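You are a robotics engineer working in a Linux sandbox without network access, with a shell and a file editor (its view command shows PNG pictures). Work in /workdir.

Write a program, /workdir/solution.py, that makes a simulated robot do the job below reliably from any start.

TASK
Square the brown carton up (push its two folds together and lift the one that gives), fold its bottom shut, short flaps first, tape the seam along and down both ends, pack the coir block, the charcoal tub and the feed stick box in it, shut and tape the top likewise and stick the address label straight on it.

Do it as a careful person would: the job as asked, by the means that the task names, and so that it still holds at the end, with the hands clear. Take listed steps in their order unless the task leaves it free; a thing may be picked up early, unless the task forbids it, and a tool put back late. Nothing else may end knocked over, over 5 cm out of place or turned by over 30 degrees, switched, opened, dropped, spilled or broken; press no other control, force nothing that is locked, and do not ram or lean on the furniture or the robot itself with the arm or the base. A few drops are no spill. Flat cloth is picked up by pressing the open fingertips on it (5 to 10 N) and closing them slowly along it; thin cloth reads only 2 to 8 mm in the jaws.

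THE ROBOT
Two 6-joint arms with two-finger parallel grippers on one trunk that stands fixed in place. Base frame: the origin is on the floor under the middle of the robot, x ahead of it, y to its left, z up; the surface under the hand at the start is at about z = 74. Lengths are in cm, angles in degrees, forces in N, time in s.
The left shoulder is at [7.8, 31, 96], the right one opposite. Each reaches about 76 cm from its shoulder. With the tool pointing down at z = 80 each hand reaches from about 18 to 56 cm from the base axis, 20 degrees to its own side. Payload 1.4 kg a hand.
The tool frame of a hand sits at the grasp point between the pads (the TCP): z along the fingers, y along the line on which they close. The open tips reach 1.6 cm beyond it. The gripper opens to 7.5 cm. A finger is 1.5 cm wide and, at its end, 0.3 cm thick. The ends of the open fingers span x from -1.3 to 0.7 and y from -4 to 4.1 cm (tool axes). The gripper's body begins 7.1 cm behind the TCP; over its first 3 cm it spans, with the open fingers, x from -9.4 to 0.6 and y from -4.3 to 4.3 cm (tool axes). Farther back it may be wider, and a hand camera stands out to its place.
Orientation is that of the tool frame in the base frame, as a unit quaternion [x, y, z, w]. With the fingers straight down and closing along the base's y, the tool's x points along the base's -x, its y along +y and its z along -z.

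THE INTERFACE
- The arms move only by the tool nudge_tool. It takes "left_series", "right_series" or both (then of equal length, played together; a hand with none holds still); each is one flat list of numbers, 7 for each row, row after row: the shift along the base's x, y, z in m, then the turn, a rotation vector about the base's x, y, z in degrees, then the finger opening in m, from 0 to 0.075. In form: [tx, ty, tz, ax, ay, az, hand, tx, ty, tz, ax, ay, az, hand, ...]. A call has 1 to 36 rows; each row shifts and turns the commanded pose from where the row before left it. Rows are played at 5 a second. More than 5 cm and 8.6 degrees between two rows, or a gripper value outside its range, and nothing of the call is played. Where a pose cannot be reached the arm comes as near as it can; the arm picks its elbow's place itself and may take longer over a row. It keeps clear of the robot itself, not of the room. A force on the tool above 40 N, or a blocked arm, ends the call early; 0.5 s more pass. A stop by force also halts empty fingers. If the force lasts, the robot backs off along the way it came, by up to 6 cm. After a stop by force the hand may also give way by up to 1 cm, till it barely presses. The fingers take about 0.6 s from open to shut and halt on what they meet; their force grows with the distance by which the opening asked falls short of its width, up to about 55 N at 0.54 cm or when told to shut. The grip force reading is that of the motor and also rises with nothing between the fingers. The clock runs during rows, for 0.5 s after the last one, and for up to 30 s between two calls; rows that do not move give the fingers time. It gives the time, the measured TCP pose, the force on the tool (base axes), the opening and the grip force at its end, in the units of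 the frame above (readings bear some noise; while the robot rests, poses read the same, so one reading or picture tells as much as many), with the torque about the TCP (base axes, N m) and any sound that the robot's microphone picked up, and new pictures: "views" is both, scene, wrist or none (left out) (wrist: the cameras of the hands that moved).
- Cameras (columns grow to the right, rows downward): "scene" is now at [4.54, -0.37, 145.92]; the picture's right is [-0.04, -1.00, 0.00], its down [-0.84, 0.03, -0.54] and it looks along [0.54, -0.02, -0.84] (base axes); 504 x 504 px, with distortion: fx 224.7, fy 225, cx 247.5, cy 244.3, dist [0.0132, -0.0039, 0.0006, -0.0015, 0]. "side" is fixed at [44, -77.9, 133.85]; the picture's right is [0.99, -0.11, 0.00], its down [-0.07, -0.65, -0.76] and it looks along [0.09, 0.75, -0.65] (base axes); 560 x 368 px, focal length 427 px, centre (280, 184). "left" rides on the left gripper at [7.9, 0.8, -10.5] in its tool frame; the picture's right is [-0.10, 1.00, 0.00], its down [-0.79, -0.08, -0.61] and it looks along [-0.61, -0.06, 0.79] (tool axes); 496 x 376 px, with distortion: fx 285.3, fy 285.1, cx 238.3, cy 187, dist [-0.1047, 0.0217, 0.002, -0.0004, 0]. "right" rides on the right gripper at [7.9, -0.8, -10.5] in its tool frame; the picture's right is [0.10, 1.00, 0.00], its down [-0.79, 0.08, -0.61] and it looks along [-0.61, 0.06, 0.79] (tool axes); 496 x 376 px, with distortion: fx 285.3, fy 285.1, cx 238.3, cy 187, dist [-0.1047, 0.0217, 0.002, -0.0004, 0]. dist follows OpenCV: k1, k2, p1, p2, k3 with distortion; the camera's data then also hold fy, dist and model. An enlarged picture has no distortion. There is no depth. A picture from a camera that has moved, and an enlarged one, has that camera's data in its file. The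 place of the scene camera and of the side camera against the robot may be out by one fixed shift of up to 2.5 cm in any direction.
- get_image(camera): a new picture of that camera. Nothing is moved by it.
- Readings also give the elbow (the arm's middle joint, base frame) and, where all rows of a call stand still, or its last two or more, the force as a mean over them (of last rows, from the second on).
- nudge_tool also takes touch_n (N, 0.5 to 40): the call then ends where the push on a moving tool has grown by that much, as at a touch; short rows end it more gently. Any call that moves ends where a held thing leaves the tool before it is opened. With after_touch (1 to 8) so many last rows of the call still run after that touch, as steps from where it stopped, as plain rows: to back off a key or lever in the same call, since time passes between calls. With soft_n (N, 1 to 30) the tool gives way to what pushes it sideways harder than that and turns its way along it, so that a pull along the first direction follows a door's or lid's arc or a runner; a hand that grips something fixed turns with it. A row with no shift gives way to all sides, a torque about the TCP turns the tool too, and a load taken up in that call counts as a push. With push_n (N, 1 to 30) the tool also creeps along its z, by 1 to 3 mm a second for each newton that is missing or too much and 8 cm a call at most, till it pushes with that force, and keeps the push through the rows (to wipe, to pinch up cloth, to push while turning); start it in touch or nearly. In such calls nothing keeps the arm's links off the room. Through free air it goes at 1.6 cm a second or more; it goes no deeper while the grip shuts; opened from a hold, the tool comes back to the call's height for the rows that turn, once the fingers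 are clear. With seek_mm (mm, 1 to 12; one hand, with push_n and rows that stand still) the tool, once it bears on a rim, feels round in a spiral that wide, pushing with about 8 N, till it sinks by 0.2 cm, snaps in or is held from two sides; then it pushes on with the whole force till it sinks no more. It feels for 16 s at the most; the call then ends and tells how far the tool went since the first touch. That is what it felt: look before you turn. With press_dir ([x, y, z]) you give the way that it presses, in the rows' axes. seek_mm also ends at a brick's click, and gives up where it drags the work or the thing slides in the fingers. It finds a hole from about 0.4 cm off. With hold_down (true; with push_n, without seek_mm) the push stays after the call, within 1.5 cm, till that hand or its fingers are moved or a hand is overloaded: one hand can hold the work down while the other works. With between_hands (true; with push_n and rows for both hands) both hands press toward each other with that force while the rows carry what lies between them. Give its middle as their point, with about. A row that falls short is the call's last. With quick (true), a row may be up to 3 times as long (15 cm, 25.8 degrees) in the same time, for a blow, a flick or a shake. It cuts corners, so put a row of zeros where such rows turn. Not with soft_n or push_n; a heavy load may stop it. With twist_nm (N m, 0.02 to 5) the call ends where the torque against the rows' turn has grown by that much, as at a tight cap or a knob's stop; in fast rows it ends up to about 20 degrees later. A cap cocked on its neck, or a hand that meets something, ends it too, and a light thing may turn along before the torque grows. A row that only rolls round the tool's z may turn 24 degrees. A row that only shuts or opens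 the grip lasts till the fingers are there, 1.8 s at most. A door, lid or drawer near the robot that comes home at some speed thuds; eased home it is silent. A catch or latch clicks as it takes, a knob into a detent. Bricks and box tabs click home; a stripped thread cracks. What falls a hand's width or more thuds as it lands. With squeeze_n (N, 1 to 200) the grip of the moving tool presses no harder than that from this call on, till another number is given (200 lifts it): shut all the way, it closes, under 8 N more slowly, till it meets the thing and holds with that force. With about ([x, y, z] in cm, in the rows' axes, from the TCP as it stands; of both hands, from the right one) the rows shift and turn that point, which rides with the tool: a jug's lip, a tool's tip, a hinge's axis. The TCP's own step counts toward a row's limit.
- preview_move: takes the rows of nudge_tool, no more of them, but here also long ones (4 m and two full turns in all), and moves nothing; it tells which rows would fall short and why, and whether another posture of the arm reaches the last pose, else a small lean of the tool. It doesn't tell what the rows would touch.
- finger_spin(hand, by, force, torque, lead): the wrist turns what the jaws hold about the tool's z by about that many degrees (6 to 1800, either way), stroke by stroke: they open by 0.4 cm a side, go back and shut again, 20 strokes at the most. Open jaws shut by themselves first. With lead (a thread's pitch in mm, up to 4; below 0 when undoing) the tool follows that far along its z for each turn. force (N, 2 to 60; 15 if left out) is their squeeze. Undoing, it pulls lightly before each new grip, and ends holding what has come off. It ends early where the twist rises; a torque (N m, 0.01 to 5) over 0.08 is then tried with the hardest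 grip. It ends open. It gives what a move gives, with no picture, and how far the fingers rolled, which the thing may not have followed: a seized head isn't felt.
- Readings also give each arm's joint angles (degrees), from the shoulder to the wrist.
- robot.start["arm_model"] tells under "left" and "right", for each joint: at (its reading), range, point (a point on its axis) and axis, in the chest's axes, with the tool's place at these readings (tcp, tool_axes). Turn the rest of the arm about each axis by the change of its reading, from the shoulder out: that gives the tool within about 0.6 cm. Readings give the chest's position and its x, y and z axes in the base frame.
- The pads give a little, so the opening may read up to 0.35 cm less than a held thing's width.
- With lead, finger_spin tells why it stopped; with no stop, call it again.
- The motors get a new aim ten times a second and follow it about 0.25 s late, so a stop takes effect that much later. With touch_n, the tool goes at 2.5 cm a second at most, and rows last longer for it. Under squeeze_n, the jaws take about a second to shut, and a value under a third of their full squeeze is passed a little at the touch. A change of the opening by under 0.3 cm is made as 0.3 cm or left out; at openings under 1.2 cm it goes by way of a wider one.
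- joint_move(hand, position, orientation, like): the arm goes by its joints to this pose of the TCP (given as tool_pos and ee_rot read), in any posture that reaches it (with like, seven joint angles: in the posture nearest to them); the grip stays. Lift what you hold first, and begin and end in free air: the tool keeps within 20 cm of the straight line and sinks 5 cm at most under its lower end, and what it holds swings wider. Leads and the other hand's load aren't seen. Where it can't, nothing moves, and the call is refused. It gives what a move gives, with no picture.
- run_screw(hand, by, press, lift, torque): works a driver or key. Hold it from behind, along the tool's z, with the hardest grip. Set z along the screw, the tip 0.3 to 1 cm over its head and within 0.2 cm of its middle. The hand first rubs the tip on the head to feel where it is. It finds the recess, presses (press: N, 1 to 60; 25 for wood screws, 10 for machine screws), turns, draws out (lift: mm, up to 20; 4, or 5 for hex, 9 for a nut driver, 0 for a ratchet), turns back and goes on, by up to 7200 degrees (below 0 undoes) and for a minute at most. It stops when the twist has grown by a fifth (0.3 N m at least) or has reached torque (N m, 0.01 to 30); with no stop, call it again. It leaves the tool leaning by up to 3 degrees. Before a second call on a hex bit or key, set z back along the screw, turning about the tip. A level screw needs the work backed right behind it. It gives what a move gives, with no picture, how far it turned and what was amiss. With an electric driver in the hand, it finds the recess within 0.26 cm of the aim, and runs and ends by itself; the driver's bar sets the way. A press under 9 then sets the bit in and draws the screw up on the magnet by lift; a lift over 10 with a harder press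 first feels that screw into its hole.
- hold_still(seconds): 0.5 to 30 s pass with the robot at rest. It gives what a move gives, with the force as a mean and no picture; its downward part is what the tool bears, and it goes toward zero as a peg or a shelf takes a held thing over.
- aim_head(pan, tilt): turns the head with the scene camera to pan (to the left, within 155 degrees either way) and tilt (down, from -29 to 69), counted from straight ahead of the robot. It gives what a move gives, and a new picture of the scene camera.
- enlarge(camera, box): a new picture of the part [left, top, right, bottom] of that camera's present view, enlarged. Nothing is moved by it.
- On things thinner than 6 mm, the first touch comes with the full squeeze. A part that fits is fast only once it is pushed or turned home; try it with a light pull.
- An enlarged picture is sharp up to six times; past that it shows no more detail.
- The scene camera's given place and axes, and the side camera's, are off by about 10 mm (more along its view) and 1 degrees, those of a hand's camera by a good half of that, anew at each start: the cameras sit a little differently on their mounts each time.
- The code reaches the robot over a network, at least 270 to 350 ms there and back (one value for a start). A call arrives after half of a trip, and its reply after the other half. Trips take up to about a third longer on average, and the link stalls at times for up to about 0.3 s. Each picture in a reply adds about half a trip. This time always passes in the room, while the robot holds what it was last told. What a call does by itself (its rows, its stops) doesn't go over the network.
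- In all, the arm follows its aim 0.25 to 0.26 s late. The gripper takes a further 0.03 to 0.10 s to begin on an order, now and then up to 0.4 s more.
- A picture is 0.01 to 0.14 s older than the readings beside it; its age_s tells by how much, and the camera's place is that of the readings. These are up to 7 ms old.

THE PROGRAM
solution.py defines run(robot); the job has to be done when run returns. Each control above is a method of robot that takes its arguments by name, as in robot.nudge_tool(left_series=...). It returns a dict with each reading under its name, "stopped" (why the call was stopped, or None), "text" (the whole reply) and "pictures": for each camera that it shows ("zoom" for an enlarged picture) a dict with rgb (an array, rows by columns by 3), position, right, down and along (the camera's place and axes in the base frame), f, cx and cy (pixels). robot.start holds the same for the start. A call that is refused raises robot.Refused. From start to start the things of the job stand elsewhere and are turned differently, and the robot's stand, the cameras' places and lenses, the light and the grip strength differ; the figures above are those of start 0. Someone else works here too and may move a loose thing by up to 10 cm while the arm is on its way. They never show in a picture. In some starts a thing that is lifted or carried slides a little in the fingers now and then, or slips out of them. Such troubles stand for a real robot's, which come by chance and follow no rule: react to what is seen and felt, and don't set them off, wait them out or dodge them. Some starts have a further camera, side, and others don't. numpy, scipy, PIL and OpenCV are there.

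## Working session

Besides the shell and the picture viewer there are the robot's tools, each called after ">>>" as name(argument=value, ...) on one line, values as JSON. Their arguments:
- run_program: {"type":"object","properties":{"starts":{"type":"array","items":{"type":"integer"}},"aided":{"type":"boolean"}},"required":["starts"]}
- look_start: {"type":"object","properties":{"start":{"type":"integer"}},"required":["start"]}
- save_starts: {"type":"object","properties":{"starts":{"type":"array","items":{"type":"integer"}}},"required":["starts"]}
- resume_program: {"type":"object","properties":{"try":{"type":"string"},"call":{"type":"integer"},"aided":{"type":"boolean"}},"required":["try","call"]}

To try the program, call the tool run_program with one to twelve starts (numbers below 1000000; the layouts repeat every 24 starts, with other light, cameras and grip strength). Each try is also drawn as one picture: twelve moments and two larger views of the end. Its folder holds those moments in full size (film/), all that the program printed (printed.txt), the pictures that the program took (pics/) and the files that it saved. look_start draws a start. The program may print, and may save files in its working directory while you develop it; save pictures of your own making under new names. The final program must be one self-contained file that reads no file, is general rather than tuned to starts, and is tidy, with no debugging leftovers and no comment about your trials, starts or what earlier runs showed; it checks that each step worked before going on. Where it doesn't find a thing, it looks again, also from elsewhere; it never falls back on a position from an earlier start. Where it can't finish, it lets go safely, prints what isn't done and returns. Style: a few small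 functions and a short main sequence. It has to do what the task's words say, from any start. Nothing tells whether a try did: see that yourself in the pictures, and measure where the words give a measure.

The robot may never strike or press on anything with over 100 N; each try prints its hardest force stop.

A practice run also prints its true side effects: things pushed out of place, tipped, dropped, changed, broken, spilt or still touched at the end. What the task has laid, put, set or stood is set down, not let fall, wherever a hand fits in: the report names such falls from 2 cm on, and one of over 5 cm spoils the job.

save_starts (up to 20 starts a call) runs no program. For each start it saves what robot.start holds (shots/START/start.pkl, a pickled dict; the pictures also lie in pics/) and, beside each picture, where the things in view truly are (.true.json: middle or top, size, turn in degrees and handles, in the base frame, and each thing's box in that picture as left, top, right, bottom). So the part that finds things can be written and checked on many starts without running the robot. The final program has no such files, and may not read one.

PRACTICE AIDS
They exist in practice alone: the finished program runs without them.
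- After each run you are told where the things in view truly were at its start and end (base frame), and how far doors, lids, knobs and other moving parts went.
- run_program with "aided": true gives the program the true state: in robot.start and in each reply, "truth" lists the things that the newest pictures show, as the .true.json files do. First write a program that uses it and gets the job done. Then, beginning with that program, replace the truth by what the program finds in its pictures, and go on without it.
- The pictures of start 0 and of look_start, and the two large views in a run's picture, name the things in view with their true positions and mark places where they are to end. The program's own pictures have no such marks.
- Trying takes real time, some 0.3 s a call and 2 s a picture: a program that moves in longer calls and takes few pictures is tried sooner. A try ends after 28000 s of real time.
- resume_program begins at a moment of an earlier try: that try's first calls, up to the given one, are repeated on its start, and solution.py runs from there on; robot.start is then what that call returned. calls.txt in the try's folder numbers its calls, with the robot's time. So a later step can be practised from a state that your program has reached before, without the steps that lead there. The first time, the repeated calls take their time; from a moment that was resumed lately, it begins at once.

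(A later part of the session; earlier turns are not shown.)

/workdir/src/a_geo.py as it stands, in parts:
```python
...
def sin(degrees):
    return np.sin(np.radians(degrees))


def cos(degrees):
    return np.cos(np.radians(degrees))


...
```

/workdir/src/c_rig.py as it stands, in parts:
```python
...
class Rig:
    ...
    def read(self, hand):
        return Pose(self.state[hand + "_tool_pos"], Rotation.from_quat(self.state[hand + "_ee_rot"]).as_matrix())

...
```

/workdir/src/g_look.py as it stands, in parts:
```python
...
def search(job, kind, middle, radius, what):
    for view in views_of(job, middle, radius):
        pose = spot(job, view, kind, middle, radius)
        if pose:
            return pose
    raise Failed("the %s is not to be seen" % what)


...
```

```bash
cd /workdir; cat > tmp/hf.py <<'E'
import re,sys,glob,numpy as np
for f in sorted(sum([glob.glob('runs/%s_*/trace.txt'%r) for r in sys.argv[1:]],[])):
    L=open(f).read().split('\n'); out=[]; 
    for i,l in enumerate(L):
        if ('hold_flaps' in l or ('bear_down' in l and 'w7' in l)) and 'L tip' in l:
            g=lambda k,s: np.array(re.search(k+r'\[([^\]]*)\]',s).group(1).split(),float)
            t=g('tip',l); F=g('F',l)
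            j=i+1
            if 'C[' not in L[j]: continue
            c=g('C',L[j]); a=np.radians(c[2]); d=t[:2]-c[:2]
            m=re.findall(r'[bf][bt]=(\d+)',L[j])
            out.append(('\n   ' if 'trav' in l else '')+'(%.1f %.1f z%.1f F%.0f %s)'%(d@[np.cos(a),np.sin(a)],d@[-np.sin(a),np.cos(a)],t[2],F[2],','.join(m[-2:])))
    print(f.split('/')[1],' '.join(out[:7]))
E
python tmp/hf.py 091 092 | cut -c1-150
```

```text
091_start100 
   (-0.3 8.6 z98.7 F-2 49,49) (-0.6 10.0 z90.7 F24 90,90) (-0.6 10.0 z90.5 F28 90,90) 
   (-0.6 8.7 z91.3 F-2 49,49) (-0.8 10.2 z83.5 F25 90,90) (-0.7 10.2 z83.1 F26 90,90)
091_start101 
   (0.0 8.7 z98.9 F0 49,49) (-0.0 10.0 z90.9 F22 90,90) (-0.1 10.1 z90.6 F25 90,90) 
   (-0.1 8.6 z91.3 F-0 48,49) (-0.3 10.1 z83.5 F24 90,90) (-0.4 10.2 z83.2 F27 90,90)
091_start102 
   (-0.1 8.1 z98.7 F2 49,49) (-0.6 9.2 z90.8 F22 89,2) (-0.5 9.2 z90.6 F27 90,3) 
   (-0.4 7.8 z91.4 F1 49,48) (-1.0 9.6 z83.8 F25 81,90) (-1.0 9.7 z83.4 F28 82,90) 
   (-0.5 8.2 z91.6 F-1 90,90)
091_start91 
   (-0.4 8.8 z99.1 F-2 49,49) (-0.3 9.9 z90.6 F24 90,90) (-0.2 10.0 z90.4 F30 90,90) 
   (0.4 8.5 z91.7 F2 49,49) (0.1 9.7 z83.5 F25 90,90) (0.0 9.9 z83.1 F29 90,90)
091_start92 
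   (-0.3 8.6 z99.1 F1 49,50) (-0.4 9.9 z90.5 F25 90,90) (-0.4 9.9 z90.4 F29 90,90) 
   (-0.5 8.7 z91.2 F0 49,49) (-0.5 9.8 z83.6 F24 90,90) (-0.6 9.8 z83.1 F28 90,90)
091_start93 
   (0.0 9.0 z98.9 F-2 49,49) (-0.0 10.2 z90.3 F25 90,90) (-0.0 10.2 z90.2 F28 90,90) 
   (0.1 9.0 z98.6 F-2 90,90) (0.3 9.0 z92.6 F2 90,90) (0.3 10.0 z90.3 F27 90,90) 
   (-0.1 8.8 z98.9 F-2 90,90)
091_start94 
   (0.4 8.8 z99.0 F-3 49,49) (0.0 9.9 z90.7 F24 90,90) (0.1 10.0 z90.5 F29 90,90) 
   (0.0 8.9 z91.3 F-0 48,48) (-0.2 10.1 z83.5 F25 90,90) (-0.2 10.1 z83.1 F28 90,90)
091_start95 
   (0.3 8.9 z98.9 F1 49,49) (-0.3 10.2 z90.6 F23 90,90) (-0.3 10.2 z90.5 F30 90,90) 
   (0.1 9.1 z90.8 F-0 49,50) (-0.5 10.3 z83.2 F27 90,90) (-0.6 10.3 z83.0 F34 90,90)
091_start96 
   (0.1 8.8 z99.0 F-3 49,49) (-0.2 10.0 z90.9 F24 90,90) (-0.2 10.1 z90.6 F26 90,90) 
   (0.4 8.5 z91.4 F-2 49,49) (0.1 10.1 z83.6 F25 90,90) (0.2 10.2 z83.2 F27 90,90)
091_start97 
   (0.1 8.8 z98.7 F-2 49,50) (0.2 9.9 z90.6 F25 90,90) (0.3 10.0 z90.5 F32 90,90) 
   (-0.3 8.2 z91.4 F-2 49,49) (-0.2 10.1 z83.3 F25 90,90) (-0.2 10.2 z83.1 F30 90,90)
091_start98 
   (-0.1 8.6 z98.8 F1 48,49) (-0.1 9.7 z90.9 F24 90,90) (-0.2 9.8 z90.6 F25 90,90) 
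   (0.1 8.6 z91.2 F0 48,49) (-0.2 10.2 z83.4 F26 90,90) (-0.3 10.3 z83.2 F28 90,90)
091_start99 
   (-0.4 8.4 z98.7 F-2 49,49) (-0.3 9.7 z91.0 F24 90,90) (-0.2 9.7 z90.6 F26 90,90) 
   (0.5 8.5 z91.4 F-1 49,49) (-0.3 9.8 z83.7 F25 90,90) (-0.3 9.9 z83.2 F25 90,90)
092_start103 
   (-0.2 8.6 z98.9 F2 49,49) (-0.4 10.2 z90.7 F23 90,90) (-0.3 10.3 z90.5 F29 90,90) 
   (-0.0 8.4 z91.4 F-2 49,49) (-0.1 9.9 z83.5 F26 90,90) (-0.2 9.9 z83.2 F29 90,90)
092_start104 
   (-0.2 8.8 z98.8 F-3 49,49) (-0.2 10.1 z90.7 F23 90,90) (-0.2 10.1 z90.5 F30 90,90) 
   (-0.1 8.5 z91.3 F-2 49,49) (-0.1 10.0 z83.6 F25 90,90) (-0.2 10.1 z83.2 F26 90,90)
092_start105 
   (0.0 8.9 z98.7 F0 48,48) (-0.5 10.2 z90.8 F25 87,2) (-0.5 10.2 z90.6 F30 89,3) 
   (-0.2 9.0 z91.6 F0 48,49) (-0.4 10.6 z83.7 F26 87,90) (-0.4 10.6 z83.3 F30 88,90)
092_start106 
   (-0.5 8.4 z99.2 F-2 49,49) (-0.5 10.2 z90.6 F21 90,90) (-0.4 10.3 z90.4 F27 90,90)
092_start107 
   (-0.3 9.0 z98.8 F-3 49,49) (-0.6 10.7 z90.5 F24 90,90) (-0.7 10.7 z90.3 F29 90,90) 
   (-0.3 9.2 z98.9 F1 90,2) (-0.2 9.1 z92.5 F-1 90,2) (-0.4 10.2 z90.5 F23 90,90) 
   (-0.3 9.3 z99.0 F-3 90,90)
092_start108 
   (0.0 9.0 z98.9 F0 49,48) (-0.2 10.3 z91.0 F23 90,90) (-0.2 10.3 z90.7 F28 90,90) 
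   (0.0 9.0 z91.3 F-1 48,48) (-0.1 10.3 z83.7 F25 90,90) (-0.2 10.4 z83.3 F28 90,90)
092_start109 
   (-0.5 8.7 z98.6 F-4 49,49) (-0.5 9.8 z90.9 F25 90,90) (-0.5 9.8 z90.5 F28 90,90) 
   (-0.8 8.5 z91.5 F1 49,49) (-0.7 10.1 z83.5 F26 90,90) (-0.7 10.2 z83.2 F28 90,90)
092_start110 
   (0.0 9.3 z99.0 F-4 49,49) (0.3 14.5 z87.5 F0 49,49) (0.4 15.1 z86.7 F0 49,49) (0.7 18.7 z84.5 F0 49,49) 
   (0.1 9.4 z98.8 F1 49,49) (0.0 15.0 z87.4 F-0 49,49) (0.1 15.4 z86.8 F0 49,49)
092_start111 
   (0.2 9.0 z99.0 F-2 49,49) (0.2 10.1 z90.7 F25 90,90) (0.1 10.2 z90.5 F30 90,90) 
   (0.1 8.8 z91.3 F-2 49,49) (-0.1 10.1 z83.5 F27 90,90) (-0.2 10.2 z83.2 F29 90,90)
092_start112 
   (-0.4 8.5 z99.0 F2 49,49) (-0.4 9.8 z90.6 F25 90,90) (-0.4 9.8 z90.5 F30 90,90) 
   (-0.3 8.5 z90.6 F-1 49,50) (-0.6 9.9 z83.2 F27 90,90) (-0.7 10.0 z83.1 F34 90,90)
092_start113 
   (-0.4 8.6 z98.9 F-3 49,49) (-0.6 9.9 z91.0 F24 90,90) (-0.6 9.9 z90.7 F26 90,90) 
   (-0.4 8.9 z91.4 F0 48,48) (-0.8 10.3 z83.7 F25 90,90) (-0.8 10.3 z83.3 F28 90,90)
092_start114 
   (0.1 8.4 z99.0 F-2 49,49) (0.1 9.6 z90.8 F22 90,90) (0.1 9.6 z90.6 F27 90,90) 
   (0.3 8.4 z91.5 F-0 49,49) (0.0 9.6 z83.6 F24 90,90) (0.1 9.7 z83.2 F27 90,90)
```

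```bash
cd /workdir; grep -n "over_last_edge\|down_last_wall\|cut:" runs/092_start107/trace.txt | awk -F'#' '{print $2}' | cut -d' ' -f1,3 | tr '\n' ' ' | cut -c1-1500; echo; grep -n "def _mv2" -B3 -A6 tmp/e.py | head -20; grep -n "strip" tmp/e.py src/dev1.py | head
```

```text
303 over_last_edge:1995 304 over_last_edge:1997 305 over_last_edge:1997 306 over_last_edge:1997 307 over_last_edge:1997 308 over_last_edge:1997 309 over_last_edge:2001 310 down_last_wall:2005 311 down_last_wall:2007 312 cut:2012 313 cut:2012 314 cut:2012 315 cut:2014 425 over_last_edge:1995 426 over_last_edge:1997 427 over_last_edge:1997 428 over_last_edge:1997 429 over_last_edge:1997 430 over_last_edge:2001 431 down_last_wall:2005 432 down_last_wall:2007 433 cut:2012 434 cut:2012 435 cut:2012 436 cut:2014 500 over_last_edge:1995 501 over_last_edge:1997 502 over_last_edge:1997 503 over_last_edge:1997 504 over_last_edge:1997 505 over_last_edge:1997 506 over_last_edge:2001 507 down_last_wall:2005 508 down_last_wall:2007 509 cut:2012 510 cut:2012 511 cut:2012 512 cut:2014 576 over_last_edge:1995 577 over_last_edge:1997 578 over_last_edge:1997 579 over_last_edge:1997 580 over_last_edge:1997 581 over_last_edge:2001 582 down_last_wall:2005 583 down_last_wall:2007 584 cut:2012 585 cut:2012 586 cut:2012 587 cut:2014 650 over_last_edge:1995 651 over_last_edge:1997 652 over_last_edge:1997 653 over_last_edge:1997 654 over_last_edge:1997 655 over_last_edge:2001 656 down_last_wall:2005 657 down_last_wall:2007 658 cut:2012 659 cut:2014 723 over_last_edge:1995 724 over_last_edge:1997 725 over_last_edge:1997 726 over_last_edge:1997 727 over_last_edge:1997 728 over_last_edge:2001 729 down_last_wall:2005 730 down_last_wall:2007 731 cut:2012 732 cut:2014 795 over_last_edge:1995 796 over_last_ed

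34-    s.txt+=' |'; _cut(s); log('    strip',s.txt)
35-Strip.cut=_cut2
36-_mv=Rig.move
37:def _mv2(s,ways,*a,**k):
38-    jam=_sys._getframe(1).f_code.co_name=='push_flaps' and k.get('rest')==4 and _sys._getframe(1).f_locals['force']==0
39-    try: return _mv(s,ways,*a,**k)
40-    finally:
41-        if jam and not globals().get('DRY') and (s.state['stopped'] or max(norm(s.force(h)) for h in SIDE)>14):
42-            log('    JAM',[s.force(h).round(0) for h in SIDE]); t=TAG[0]; TAG[0]='jam'; s.zoom(around_point(JOB[0].carton.middle()+Z*5,14)); s.look('left'); s.look('right'); TAG[0]=t
43-Rig.move=_mv2
tmp/e.py:34:    s.txt+=' |'; _cut(s); log('    strip',s.txt)
```

```bash
cd /workdir; cat > tmp/lw.py <<'E'
import re,sys,glob,numpy as np
def rows(f):
    L=open(f).read().split('\n')
    for i,l in enumerate(L):
        m=re.search(r'#(\d+) t\d+ (over_last_edge|down_last_wall|cut):(\d+)',l)
        if m and 'R tip' in l:
            yield int(m.group(1)),m.group(2),l,L[i+1]
if __name__=='__main__':
    for n,k,l,nx in rows('runs/%s/trace.txt'%sys.argv[1]):
        if int(sys.argv[2])<=n<=int(sys.argv[3]): print(re.sub(' +',' ',l)[:210]); print('      ',re.sub(' +',' ',nx)[:60])
E
python tmp/lw.py 092_start107 500 512; python tmp/lw.py 092_start107 795 812 | grep -v "^      "; sed -n 20,35p tmp/e.py
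```

```text
 #500 t1499 over_last_edge:1995 _rol. R tip[ 34.6 -7. 108.3] lag[ 0.2 -0.3 0.2] F[ 1. -1. 2.] w2.18 [heard: rip, rip]
        C[ 43.2 -24.8 35.2 89.9] roll 0 z -0.1 ang 87 bb=90 fb=90 l
 #501 t1501 over_last_edge:1997 _rol. R tip[ 34.3 -6.5 108.3] lag[ 0.3 -0.3 0.1] F[-1. -2. -1.] w2.18
        C[ 43.2 -24.8 35.3 89.9] roll 0 z -0.1 ang 87 bb=90 fb=90 l
 #502 t1502 over_last_edge:1997 _rol. R tip[ 33.9 -5.9 108.3] lag[ 0.3 -0.3 0. ] F[-0. -2. -0.] w2.18
        C[ 43.2 -24.8 35.3 89.9] roll 0 z -0.1 ang 87 bb=90 fb=90 l
 #503 t1504 over_last_edge:1997 _rol. R tip[ 33.5 -5.3 108.2] lag[ 0.3 -0.3 -0.1] F[ 1. -0. 1.] w2.18 [heard: rip]
        C[ 43.2 -24.8 35.3 89.8] roll 0 z -0.1 ang 87 bb=90 fb=90 l
 #504 t1505 over_last_edge:1997 _rol. R tip[ 32.9 -4.6 108.2] lag[ 0.2 -0.1 -0.1] F[ 0. -1. 2.] w2.18
        C[ 43.2 -24.8 35.3 89.9] roll 0 z -0.1 ang 87 bb=90 fb=90 l
 #505 t1506 over_last_edge:1997 _rol. R tip[ 32.3 -3.7 107.2] lag[-0.1 0.2 -1.1] F[ 1. 2. -3.] w2.18
        C[ 43.2 -24.8 35.4 89.9] roll 0 z -0.1 ang 87 bb=90 fb=90 l
 #506 t1509 over_last_edge:2001 _rol. R tip[ 31.2 -2. 105.5] lag[-0.1 0.3 -1.1] F[ 0. -0. -2.] w2.18
        C[ 43.2 -24.8 35.4 89.9] roll 0 z -0.1 ang 87 bb=90 fb=90 l
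 #507 t1511 down_last_wall:2005 _rol. R tip[ 31.4 -1.7 105. ] lag[-0.3 1.7 0.7] F[-3. 2. 2.] w2.18
        C[ 43.1 -24.8 35.2 89.8] roll 0 z -0.1 ang 87 bb=90 fb=90 l
 #508 t1513 down_last_wall:2007 _rol. R tip[ 31.4 -1.6 104.4] lag[-0.3 1.8 1.7] F[-6. 5. 9.] w2.18
        C[ 43.1 -24.8 35.2 89.9] roll 0 z -0.1 ang 87 bb=90 fb=90 l
 #509 t1516 cut:2012 _rol. R tip[ 34.6 -5.7 109. ] lag[-0.2 1.8 2.5] F[-2. 5. 5.] w2.18
        C[ 43.1 -24.8 35.3 89.8] roll 0 z -0.1 ang 87 bb=90 fb=90 l
 #510 t1518 cut:2012 _rol. R tip[ 36.6 -8.4 110.7] lag[-0.2 1.5 2.4] F[-3. 3. 4.] w2.18
        C[ 43.1 -24.8 35.1 89.8] roll 0 z -0.1 ang 87 bb=90 fb=90 l
 #511 t1520 cut:2012 _rol. R tip[ 38.7 -11. 111.5] lag[-0.2 1.5 2.1] F[-4. 3. 4.] w2.18
        C[ 43.1 -24.8 35.2 89.8] roll 0 z -0.1 ang 87 bb=90 fb=90 l
 #512 t1523 cut:2014 _rol. R tip[ 36.4 -9. 107.6] lag[-0.1 -0.1 -1.6] F[ 0. 0. -4.] w2.18 [heard: snap]
        C[ 43.1 -24.8 35.3 89.8] roll 0 z -0.1 ang 87 bb=90 fb=90 l
 #795 t2233 over_last_edge:1995 _rol. R tip[ 34.5 -7.3 108.2] lag[ 0.4 -0.2 0.2] F[ 1. -0. 1.] w2.18 [heard: rip, rip]
 #796 t2235 over_last_edge:1997 _rol. R tip[ 34.1 -6.8 108.1] lag[ 0.5 -0.3 0.1] F[-0. -2. -1.] w2.18
 #797 t2236 over_last_edge:1997 _rol. R tip[ 33.8 -6.1 108.1] lag[ 0.5 -0.2 0.1] F[-1. -2. -1.] w2.18 [heard: rip]
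 #798 t2238 over_last_edge:1997 _rol. R tip[ 33.3 -5.6 108.1] lag[ 0.5 -0.3 0. ] F[ 1. -0. 2.] w2.18
 #799 t2239 over_last_edge:1997 _rol. R tip[ 32.9 -4.9 108.1] lag[ 0.4 -0.2 -0. ] F[-1. -2. -0.] w2.18
 #800 t2240 over_last_edge:1997 _rol. R tip[ 32.1 -4. 107. ] lag[-0. 0.1 -1.1] F[ 0. -2. -4.] w2.18
 #801 t2243 over_last_edge:2001 _rol. R tip[ 31.1 -2.2 105. ] lag[ 0.1 0.4 -0.9] F[-0. -1. -3.] w2.18
 #802 t2245 down_last_wall:2005 _rol. R tip[ 31.2 -2.3 103. ] lag[-0.2 1.4 -0.6] F[-3. 4. -2.] w2.18 [heard: rip]
 #803 t2247 down_last_wall:2007 _rol. R tip[ 31.2 -2.2 101.3] lag[-0.2 1.5 -0.6] F[-2. 3. -1.] w2.18
 #804 t2250 cut:2012 _rol. R tip[ 34. -6. 104.8] lag[-0.5 1.7 -1. ] F[-2. 5. -5.] w2.18 [heard: rip, snap]
 #805 t2252 cut:2014 _rol. R tip[ 32.3 -4.1 104.5] lag[ 0. -0. -1.6] F[-0. -1. -5.] w2.18
            o=_best(opts,lambda o:[S.room(h,P(o),B,OPEN,O)],'look',lambda o:2-2*abs(unit(o[0]-tgt)@seam.axes[:,1]),3,2)
            S.travel(h,P(o),width=OPEN,rest=1); TAG[0]='end'; job.rig.look(h); job.park(h)
        except Failed as e: log('no look',e)

_roll=Strip.roll; _centre=Strip.centre
def _roll2(s,*p,**k):
    t=_roll(s,*p,**k); h=''.join(l for l in t.splitlines() if 'heard' in l); h=h.replace('heard:','').replace('rip','r').replace('snap','S').replace(' ','').replace(',','') or '.'
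    s.txt=getattr(s,'txt','')+' '+h
    TRACE.append('      roll %s -> %s F%s %s'%(np.array(p[-1]).round(1),(s.aim.inverse()@(s.rig.pose('right')@(TAPING_GRIP.inverse()@ROLLER))).round(1),(s.rig.force('right')@s.seam.axes).round(0),h)); return t
def _centre2(s):
    a,b=s.aim.pos,s.seam.pos; _centre(s); d=(a-s.aim.pos)@s.seam.axes[:,0]; e=(s.seam.pos-b)@s.seam.axes[:,0]; s.txt+=(' [%+.1f'%d if d else ' [?')+('s%+.1f]'%e if abs(e)>.25 else ']'); TRACE.append('      centre %.2f'%d)
Strip.roll=_roll2; Strip.centre=_centre2
_cut=Strip.cut
def _cut2(s):
    s.txt+=' |'; _cut(s); log('    strip',s.txt)
Strip.cut=_cut2
```

```bash
cd /workdir; for r in "/#500 /,/#513 /" "/#650 /,/#660 /" "/#795 /,/#806 /"; do sed -n "${r}p" runs/092_start107/trace.txt | grep "  roll \[" | sed 's/  */ /g'; echo; done; grep -h "tape in hand" runs/092_start107/trace.txt | sed 's/.*tape in hand//' | uniq -c | awk '$1>6' | head -20; grep -n "ROLLER\|^ROLL" src/g_a_things.py src/a_geo.py | head -5;  sed -n "/#500 /,/#513 /p" runs/092_start108/trace.txt | head -0; grep -A30 -m1 over_last_edge runs/092_start108/trace.txt | grep "  roll \[" | sed 's/  */ /g'
```

```text
 roll [ 8.5 -0.1 45. 1. -6. ] -> [-0.2 9. -0.7] F[ 0. -1. 2.] rr
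 roll [ 9.2 -0.1 45. 1. -6. ] -> [-0.2 9.6 -0.7] F[-2. -1. -1.] .
 roll [ 9.9 -0.1 45. 1. -6. ] -> [-0.2 10.2 -0.7] F[-2. -2. -0.] .
 roll [10.6 -0.1 45. 1. -6. ] -> [-0.2 10.9 -0.7] F[ 1. -1. 1.] r
 roll [11.3 -0.1 45. 1. -6. ] -> [-0.2 11.8 -0.7] F[-0. -1. 2.] .
 roll [12. -0.1 45. 1. -6. ] -> [-0.4 13.8 -2.3] F[ 2. 1. -3.] .
 roll [12.8 -1.7 53. -1. 0. ] -> [-0.1 12.5 -1.5] F[-0. -1. -2.] .
 roll [12.8 -3.7 53. -4.5 0. ] -> [ 1.1 12. -1.4] F[-1. 4. 2.] .
 roll [12.8 -5.3 53. -4.5 0. ] -> [ 1.4 11.5 -1.4] F[-2. 7. 9.] .
 roll [12.8 -5.3 35. -4.5 0. ] -> [ 2.8 11.5 -1. ] F[1. 5. 5.] .
 roll [12.8 -5.3 25. -4.5 0. ] -> [ 3.4 11.3 -0.7] F[-1. 4. 4.] .
 roll [12.8 -5.3 15. -4.5 0. ] -> [ 3.9 11.1 -0.5] F[-1. 5. 4.] .
 roll [15.3 -5.3 15. 0. 0. ] -> [ 0.7 15.2 -4.5] F[ 0. -0. -4.] S

 roll [ 8.5 0.5 45. 1. -6. ] -> [-0.2 8.9 -0. ] F[ 0. -1. 2.] rr
 roll [ 9.2 0.5 45. 1. -6. ] -> [-0.3 9.5 -0. ] F[-1. -2. 0.] .
 roll [ 9.9 0.5 45. 1. -6. ] -> [-0.2 10.2 -0. ] F[-1. -1. -1.] r
 roll [10.6 0.5 45. 1. -6. ] -> [-0.2 11. -0.1] F[-1. -1. -0.] .
 roll [11.3 0.5 45. 1. -6. ] -> [-0.5 12.9 -1.3] F[-1. 1. -3.] .
 roll [12.1 -1.7 53. -1. 0. ] -> [ 0.2 12.6 -1.7] F[-1. 0. -2.] .
 roll [12.1 -3.7 53. -4.5 0. ] -> [ 0.3 12.4 -3.5] F[-1. 5. -2.] r
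 roll [12.1 -5.3 53. -4.5 0. ] -> [ 0.3 12.4 -5.3] F[ 1. 5. -3.] r
 roll [12.1 -5.3 35. -4.5 0. ] -> [ 0.7 12.6 -5. ] F[-1. 5. -5.] S
 roll [14.6 -5.3 35. 0. 0. ] -> [-0. 14.5 -5.1] F[-1. -0. -4.] .

 roll [ 8.5 0.4 45. 1. -6. ] -> [ 0. 8.9 -0.1] F[ 1. -0. 1.] rr
 roll [ 9.2 0.4 45. 1. -6. ] -> [-0. 9.4 -0.1] F[-2. -2. -1.] .
 roll [ 9.9 0.4 45. 1. -6. ] -> [-0. 10.1 -0.1] F[-2. -1. -1.] r
 roll [10.6 0.4 45. 1. -6. ] -> [ 0. 10.8 -0.1] F[ 1. -1. 2.] .
 roll [11.3 0.4 45. 1. -6. ] -> [-0. 11.6 -0.1] F[-2. -1. -0.] .
 roll [12. 0.4 45. 1. -6. ] -> [-0.4 13.6 -1.7] F[-1. -1. -4.] .
 roll [12.8 -1.7 53. -1. 0. ] -> [ 0.1 12.6 -1.4] F[-0. -0. -3.] .
 roll [12.8 -3.7 53. -4.5 0. ] -> [ 0.2 12.4 -3.4] F[-1. 5. -2.] r
 roll [12.8 -5.3 53. -4.5 0. ] -> [ 0.3 12.4 -5. ] F[ 0. 4. -1.] .
 roll [12.8 -5.3 35. -4.5 0. ] -> [ 0.6 12.6 -4.9] F[ 2. 5. -5.] rS
 roll [15.3 -5.3 35. 0. 0. ] -> [ 0.2 15.1 -5.2] F[-1. -1. -5.] .

src/g_a_things.py:7:ROLL, ROLLER = vec(3.75, 0.95, 2.9), vec(14.2, -5.1, 3)
 roll [ 8.5 0.4 45. 1. -6. ] -> [-0. 8.8 0.2] F[-1. -2. 2.] rr
 roll [ 9.2 0.4 45. 1. -6. ] -> [0. 9.5 0.2] F[-2. -2. 1.] .
 roll [ 9.9 0.4 45. 1. -6. ] -> [-0.1 10.2 0.2] F[-1. -1. 1.] r
 roll [10.6 0.4 45. 1. -6. ] -> [-0.1 10.9 0.2] F[-2. -1. 1.] .
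 roll [11.3 0.4 45. 1. -6. ] -> [-0.3 13. -1.3] F[-0. -1. -2.] .
 roll [12.1 -1.7 53. -1. 0. ] -> [ 0.1 12.4 -1.8] F[-0. 0. -3.] .
 roll [12.1 -3.7 53. -4.5 0. ] -> [ 0.3 12.3 -3.7] F[ 0. 3. -2.] r
 roll [12.1 -5.3 53. -4.5 0. ] -> [ 0.2 12.3 -5.3] F[ 0. 3. -3.] r
 roll [12.1 -5.3 35. -4.5 0. ] -> [ 0.6 12.4 -4.9] F[ 1. 6. -5.] S
 roll [14.6 -5.3 35. 0. 0. ] -> [ 0. 14.7 -5.2] F[-1. -2. -4.] .
```

```bash
cd /workdir; grep -h "    strip" runs/09[12]_*/log.txt runs/088_*/log.txt | sed 's/.*\] //' | sort | uniq -c | sort -rn | head -50
```

```text
     26 rr . r . . . r r | S .
      8 rr r . . . . r r | S .
      7 rrr . . r . . . r r | S .
      5 rr r . . . r r | S .
      3 rrr . r . . . . r r | S .
      3 rr . r . . . . r r | S .
      2 rrr . r . . . . r . | rS .
      2 rr . r . . . r rSr | S .
      2 rr . r . . . . r . | rS .
      2 rr . r . . . . . | . . . S
      2 rr . . r . . . r r | S .
      1 rrr . r . . . r r | S .
      1 rrr . r . . . r . | S .
      1 rr . r . . . r r | SrSrS .
      1 rr . r . . . r r | SrS .
      1 rr . r . . . r . | rS .
      1 rr . r . . . r . | S .
      1 rr . r . . . . r . | S .
      1 rr . r . . . . . . | . . . S
      1 rr . . r . . . r . | rS .
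      1 rr . . r . . . . . | rS .
      1 rr . . r . . . . . | . . . S
      1 rr . . . . . . . . | r . . .
      1 r . . r . . . r r | S .
      1 . . . . . . . . . | . . . .
```

```bash
cd /workdir; cat > tmp/lw2.py <<'E'
import re,sys,glob,numpy as np
R=[]
for f in sorted(sum([glob.glob('runs/%s_*/trace.txt'%r) for r in sys.argv[1:]],[])):
    rows=[]
    for l in open(f):
        m=re.match(r' +roll \[([^\]]*)\] -> \[([^\]]*)\] F\[([^\]]*)\] (\S+)',l)
        if m: rows.append((np.array(m.group(1).split(),float),np.array(m.group(2).split(),float),m.group(4)))
    for i,(c,r,h) in enumerate(rows):
        if c[2]==53 and c[3]==-1 and i+2<len(rows):
            j=i
            while rows[j][0][0]!=8.5 and j>0: j-=1
            R.append((rows[j][1][2],rows[j][0][1],r[2]-rows[j][1][2],rows[i+2][1][2]-rows[j][1][2],c[0],rows[i+1][1][1],rows[i+1][1][0],' '.join(x[2] for x in rows[i:i+5]),f.split('/')[1]))
for r in sorted(R): print('top %.1f cmd %.1f | drop %.1f end %.1f | wall %.1f at %.1f side %.1f | %s %s'%r)
E
python tmp/lw2.py 091 092 088 | awk 'NR<=22 || NR%4==0 || NR>66'
```

```text
top -1.2 cmd -0.8 | drop -0.4 end -0.2 | wall 12.8 at 9.7 side -1.0 | . . . r . 091_start102
top -0.7 cmd -0.2 | drop -0.8 end -0.8 | wall 12.1 at 11.1 side 1.0 | . . . . . 092_start107
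top -0.7 cmd -0.1 | drop -0.8 end -0.7 | wall 12.8 at 12.0 side 1.1 | . . . . . 092_start107
top -0.6 cmd -0.2 | drop -1.0 end -0.8 | wall 12.8 at 12.0 side 1.2 | . . . rS . 091_start102
top -0.6 cmd -0.1 | drop -0.9 end -1.0 | wall 12.8 at 11.9 side 0.7 | . . . . . 092_start107
top -0.6 cmd -0.0 | drop -0.8 end -0.8 | wall 12.1 at 11.1 side 0.8 | . . . . . 092_start107
top -0.2 cmd 0.2 | drop -1.3 end -4.8 | wall 12.8 at 12.6 side 0.1 | . r . S . 088_start70
top -0.1 cmd 0.4 | drop -1.7 end -5.2 | wall 12.1 at 12.4 side 0.5 | . r r S . 092_start107
top -0.1 cmd 0.4 | drop -1.3 end -4.9 | wall 12.8 at 12.4 side 0.2 | . r . rS . 092_start107
top 0.0 cmd 0.3 | drop -2.1 end -5.4 | wall 12.1 at 12.0 side -0.0 | . r r S . 091_start94
top 0.0 cmd 0.3 | drop -1.9 end -5.6 | wall 12.1 at 12.4 side 0.6 | . r r S . 091_start100
top -0.0 cmd 0.3 | drop -1.6 end -4.9 | wall 12.8 at 12.6 side 0.4 | . r . rS . 091_start102
top -0.0 cmd 0.4 | drop -2.1 end -5.5 | wall 12.1 at 12.6 side 0.4 | . r r S . 088_start70
top 0.0 cmd 0.4 | drop -1.8 end -5.2 | wall 12.8 at 13.4 side 0.7 | . . . . . 092_start110
top 0.0 cmd 0.4 | drop -1.8 end -5.1 | wall 12.1 at 12.0 side 0.1 | . r r S . 088_start72
top 0.0 cmd 0.4 | drop -1.7 end -5.2 | wall 12.1 at 12.3 side 0.4 | . r r S . 091_start97
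top 0.0 cmd 0.4 | drop -1.5 end -5.0 | wall 12.8 at 12.6 side 0.1 | . r . rS . 091_start96
top 0.0 cmd 0.5 | drop -1.8 end -5.3 | wall 12.8 at 12.8 side 0.5 | . r r S . 092_start106
top -0.0 cmd 0.5 | drop -1.7 end -5.3 | wall 12.1 at 12.4 side 0.3 | . r r S . 092_start107
top 0.1 cmd 0.4 | drop -1.8 end -5.5 | wall 12.1 at 12.3 side 0.1 | . r r S . 092_start104
top 0.1 cmd 0.4 | drop -1.8 end -5.3 | wall 12.8 at 12.6 side 0.1 | . r r S . 091_start100
top 0.1 cmd 0.4 | drop -1.4 end -5.0 | wall 12.1 at 12.3 side 0.4 | . r r S . 091_start92
top 0.1 cmd 0.5 | drop -1.9 end -5.3 | wall 12.8 at 12.5 side 0.1 | . r r S . 092_start111
top 0.2 cmd 0.4 | drop -1.9 end -5.2 | wall 12.1 at 12.4 side 0.3 | . r r S . 091_start92
top 0.2 cmd 0.5 | drop -2.0 end -5.6 | wall 12.1 at 12.3 side 0.1 | . r r S . 088_start73
top 0.2 cmd 0.6 | drop -2.1 end -5.7 | wall 12.1 at 12.6 side 0.3 | . r r S . 092_start104
top 0.3 cmd 0.4 | drop -2.2 end -5.7 | wall 11.4 at 11.7 side 0.3 | . r r S . 091_start101
top 0.3 cmd 0.5 | drop -2.0 end -5.5 | wall 12.1 at 12.3 side 0.3 | . r r S . 092_start113
top 0.3 cmd 0.6 | drop -1.9 end -5.3 | wall 12.1 at 11.8 side -0.2 | . r r S . 091_start95
top 0.4 cmd 0.6 | drop -1.9 end -5.6 | wall 12.1 at 12.0 side 0.0 | . r r S . 091_start94
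top 0.6 cmd 0.8 | drop -2.2 end -5.7 | wall 12.1 at 12.1 side 0.1 | . r r S . 092_start103
top 0.7 cmd 0.8 | drop -2.2 end -5.9 | wall 12.8 at 12.3 side -0.2 | . r . rS . 088_start71
top 0.8 cmd 0.8 | drop -2.3 end -5.8 | wall 12.1 at 11.8 side 0.1 | . r r S . 088_start74
top 0.9 cmd 1.0 | drop -2.7 end -6.1 | wall 12.1 at 12.0 side 0.1 | . r r SrS . 088_start68
top 0.9 cmd 1.1 | drop -2.6 end -6.2 | wall 12.1 at 12.4 side 0.3 | . r r S . 092_start114
top 0.9 cmd 1.1 | drop -2.5 end -5.9 | wall 12.8 at 12.4 side 0.1 | . r r S . 092_start109
top 0.9 cmd 1.1 | drop -2.4 end -5.8 | wall 12.1 at 11.9 side 0.3 | . r r S . 091_start93
top 1.0 cmd 1.0 | drop -2.5 end -5.9 | wall 12.1 at 11.8 side 0.1 | . r r S . 088_start74
top 1.0 cmd 1.1 | drop -2.5 end -5.7 | wall 12.1 at 11.7 side 0.1 | . r . rS . 092_start112
top 1.0 cmd 1.2 | drop -3.1 end -6.4 | wall 12.1 at 12.1 side 0.2 | . r rSr S . 092_start109
top 1.2 cmd 1.2 | drop -2.9 end -6.6 | wall 11.4 at 11.6 side 0.5 | . r r S . 092_start105
top 1.3 cmd 1.2 | drop -2.7 end -6.1 | wall 12.1 at 11.9 side 0.1 | . r r S . 091_start98
top 1.4 cmd 1.2 | drop -2.9 end -6.4 | wall 12.1 at 12.0 side 0.3 | . r rSr S . 091_start98
```

```bash
cd /workdir; grep -h "    strip" runs/09[12]_*/log.txt runs/088_*/log.txt | sed 's/ *strip *\. //; s/\(\[[^]]*\][^[]*\)\[.*/\1/' | sed 's/^\[[^]]*\]//' | sort | uniq -c | sort -rn | head -40; grep -n "up_first_wall" runs/092_start107/trace.txt | awk -F'#' '{print $2}' | cut -d' ' -f1 | tr '\n' ' '
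```

```text
      8  . r r . . r . r . . 
      6  . r r . r . . r . 
      6  . r r . . . r r . . 
      5  . r r . . . . r . 
      4  . r r . . . r . . 
      3  . r r . r . . r . . 
      3  . r r . . r . r . 
      3  . r r . . r . . r . 
      3  . r r . . r . . . r 
      3  . r r . . . . r . . 
      3  . r . . . . . r . . 
      2  . r r . . . r r . 
      2  . r r . . . . r r . 
      2  . r . r . . . r . . 
      2  . r . r . . . . . r 
      2  . r . . . . . . Sr . 
      1  . rSr Sr . . r . . r . 
      1  . r r . r . r . . 
      1  . r r . r . . . r . 
      1  . r r . . r . . r . . 
      1  . r r . . r . . . . . . 
      1  . r r . . . r . . r 
      1  . r r . . . . . r . 
      1  . r r . . . . . . r 
      1  . r . r . r . . r . 
      1  . r . r . . r . r . 
      1  . r . . r r . r . . 
      1  . r . . r . r . r . 
      1  . r . . r . . r . . 
      1  . r . . . r . r . . 
      1  . r . . . . . . r . . 
      1  . . r r . . . . . . 
      1  . . r . . . . . r . . 
      1  . . r . . . . . Sr . . 
      1  . . r . . . . . . . r 
274 276 277 278 279 280 281 282 283 284 285 286 350 352 353 354 397 399 400 401 402 403 404 405 406 407 408 409 471 473 474 475 476 477 478 479 480 481 482 483 547 549 550 551 552 553 554 555 556 557 558 559 622 624 625 626 627 628 629 630 631 632 633 695 697 698 699 700 701 702 703 704 705 706 768 770 771 772 773 774 775 776 777 778 779 
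```

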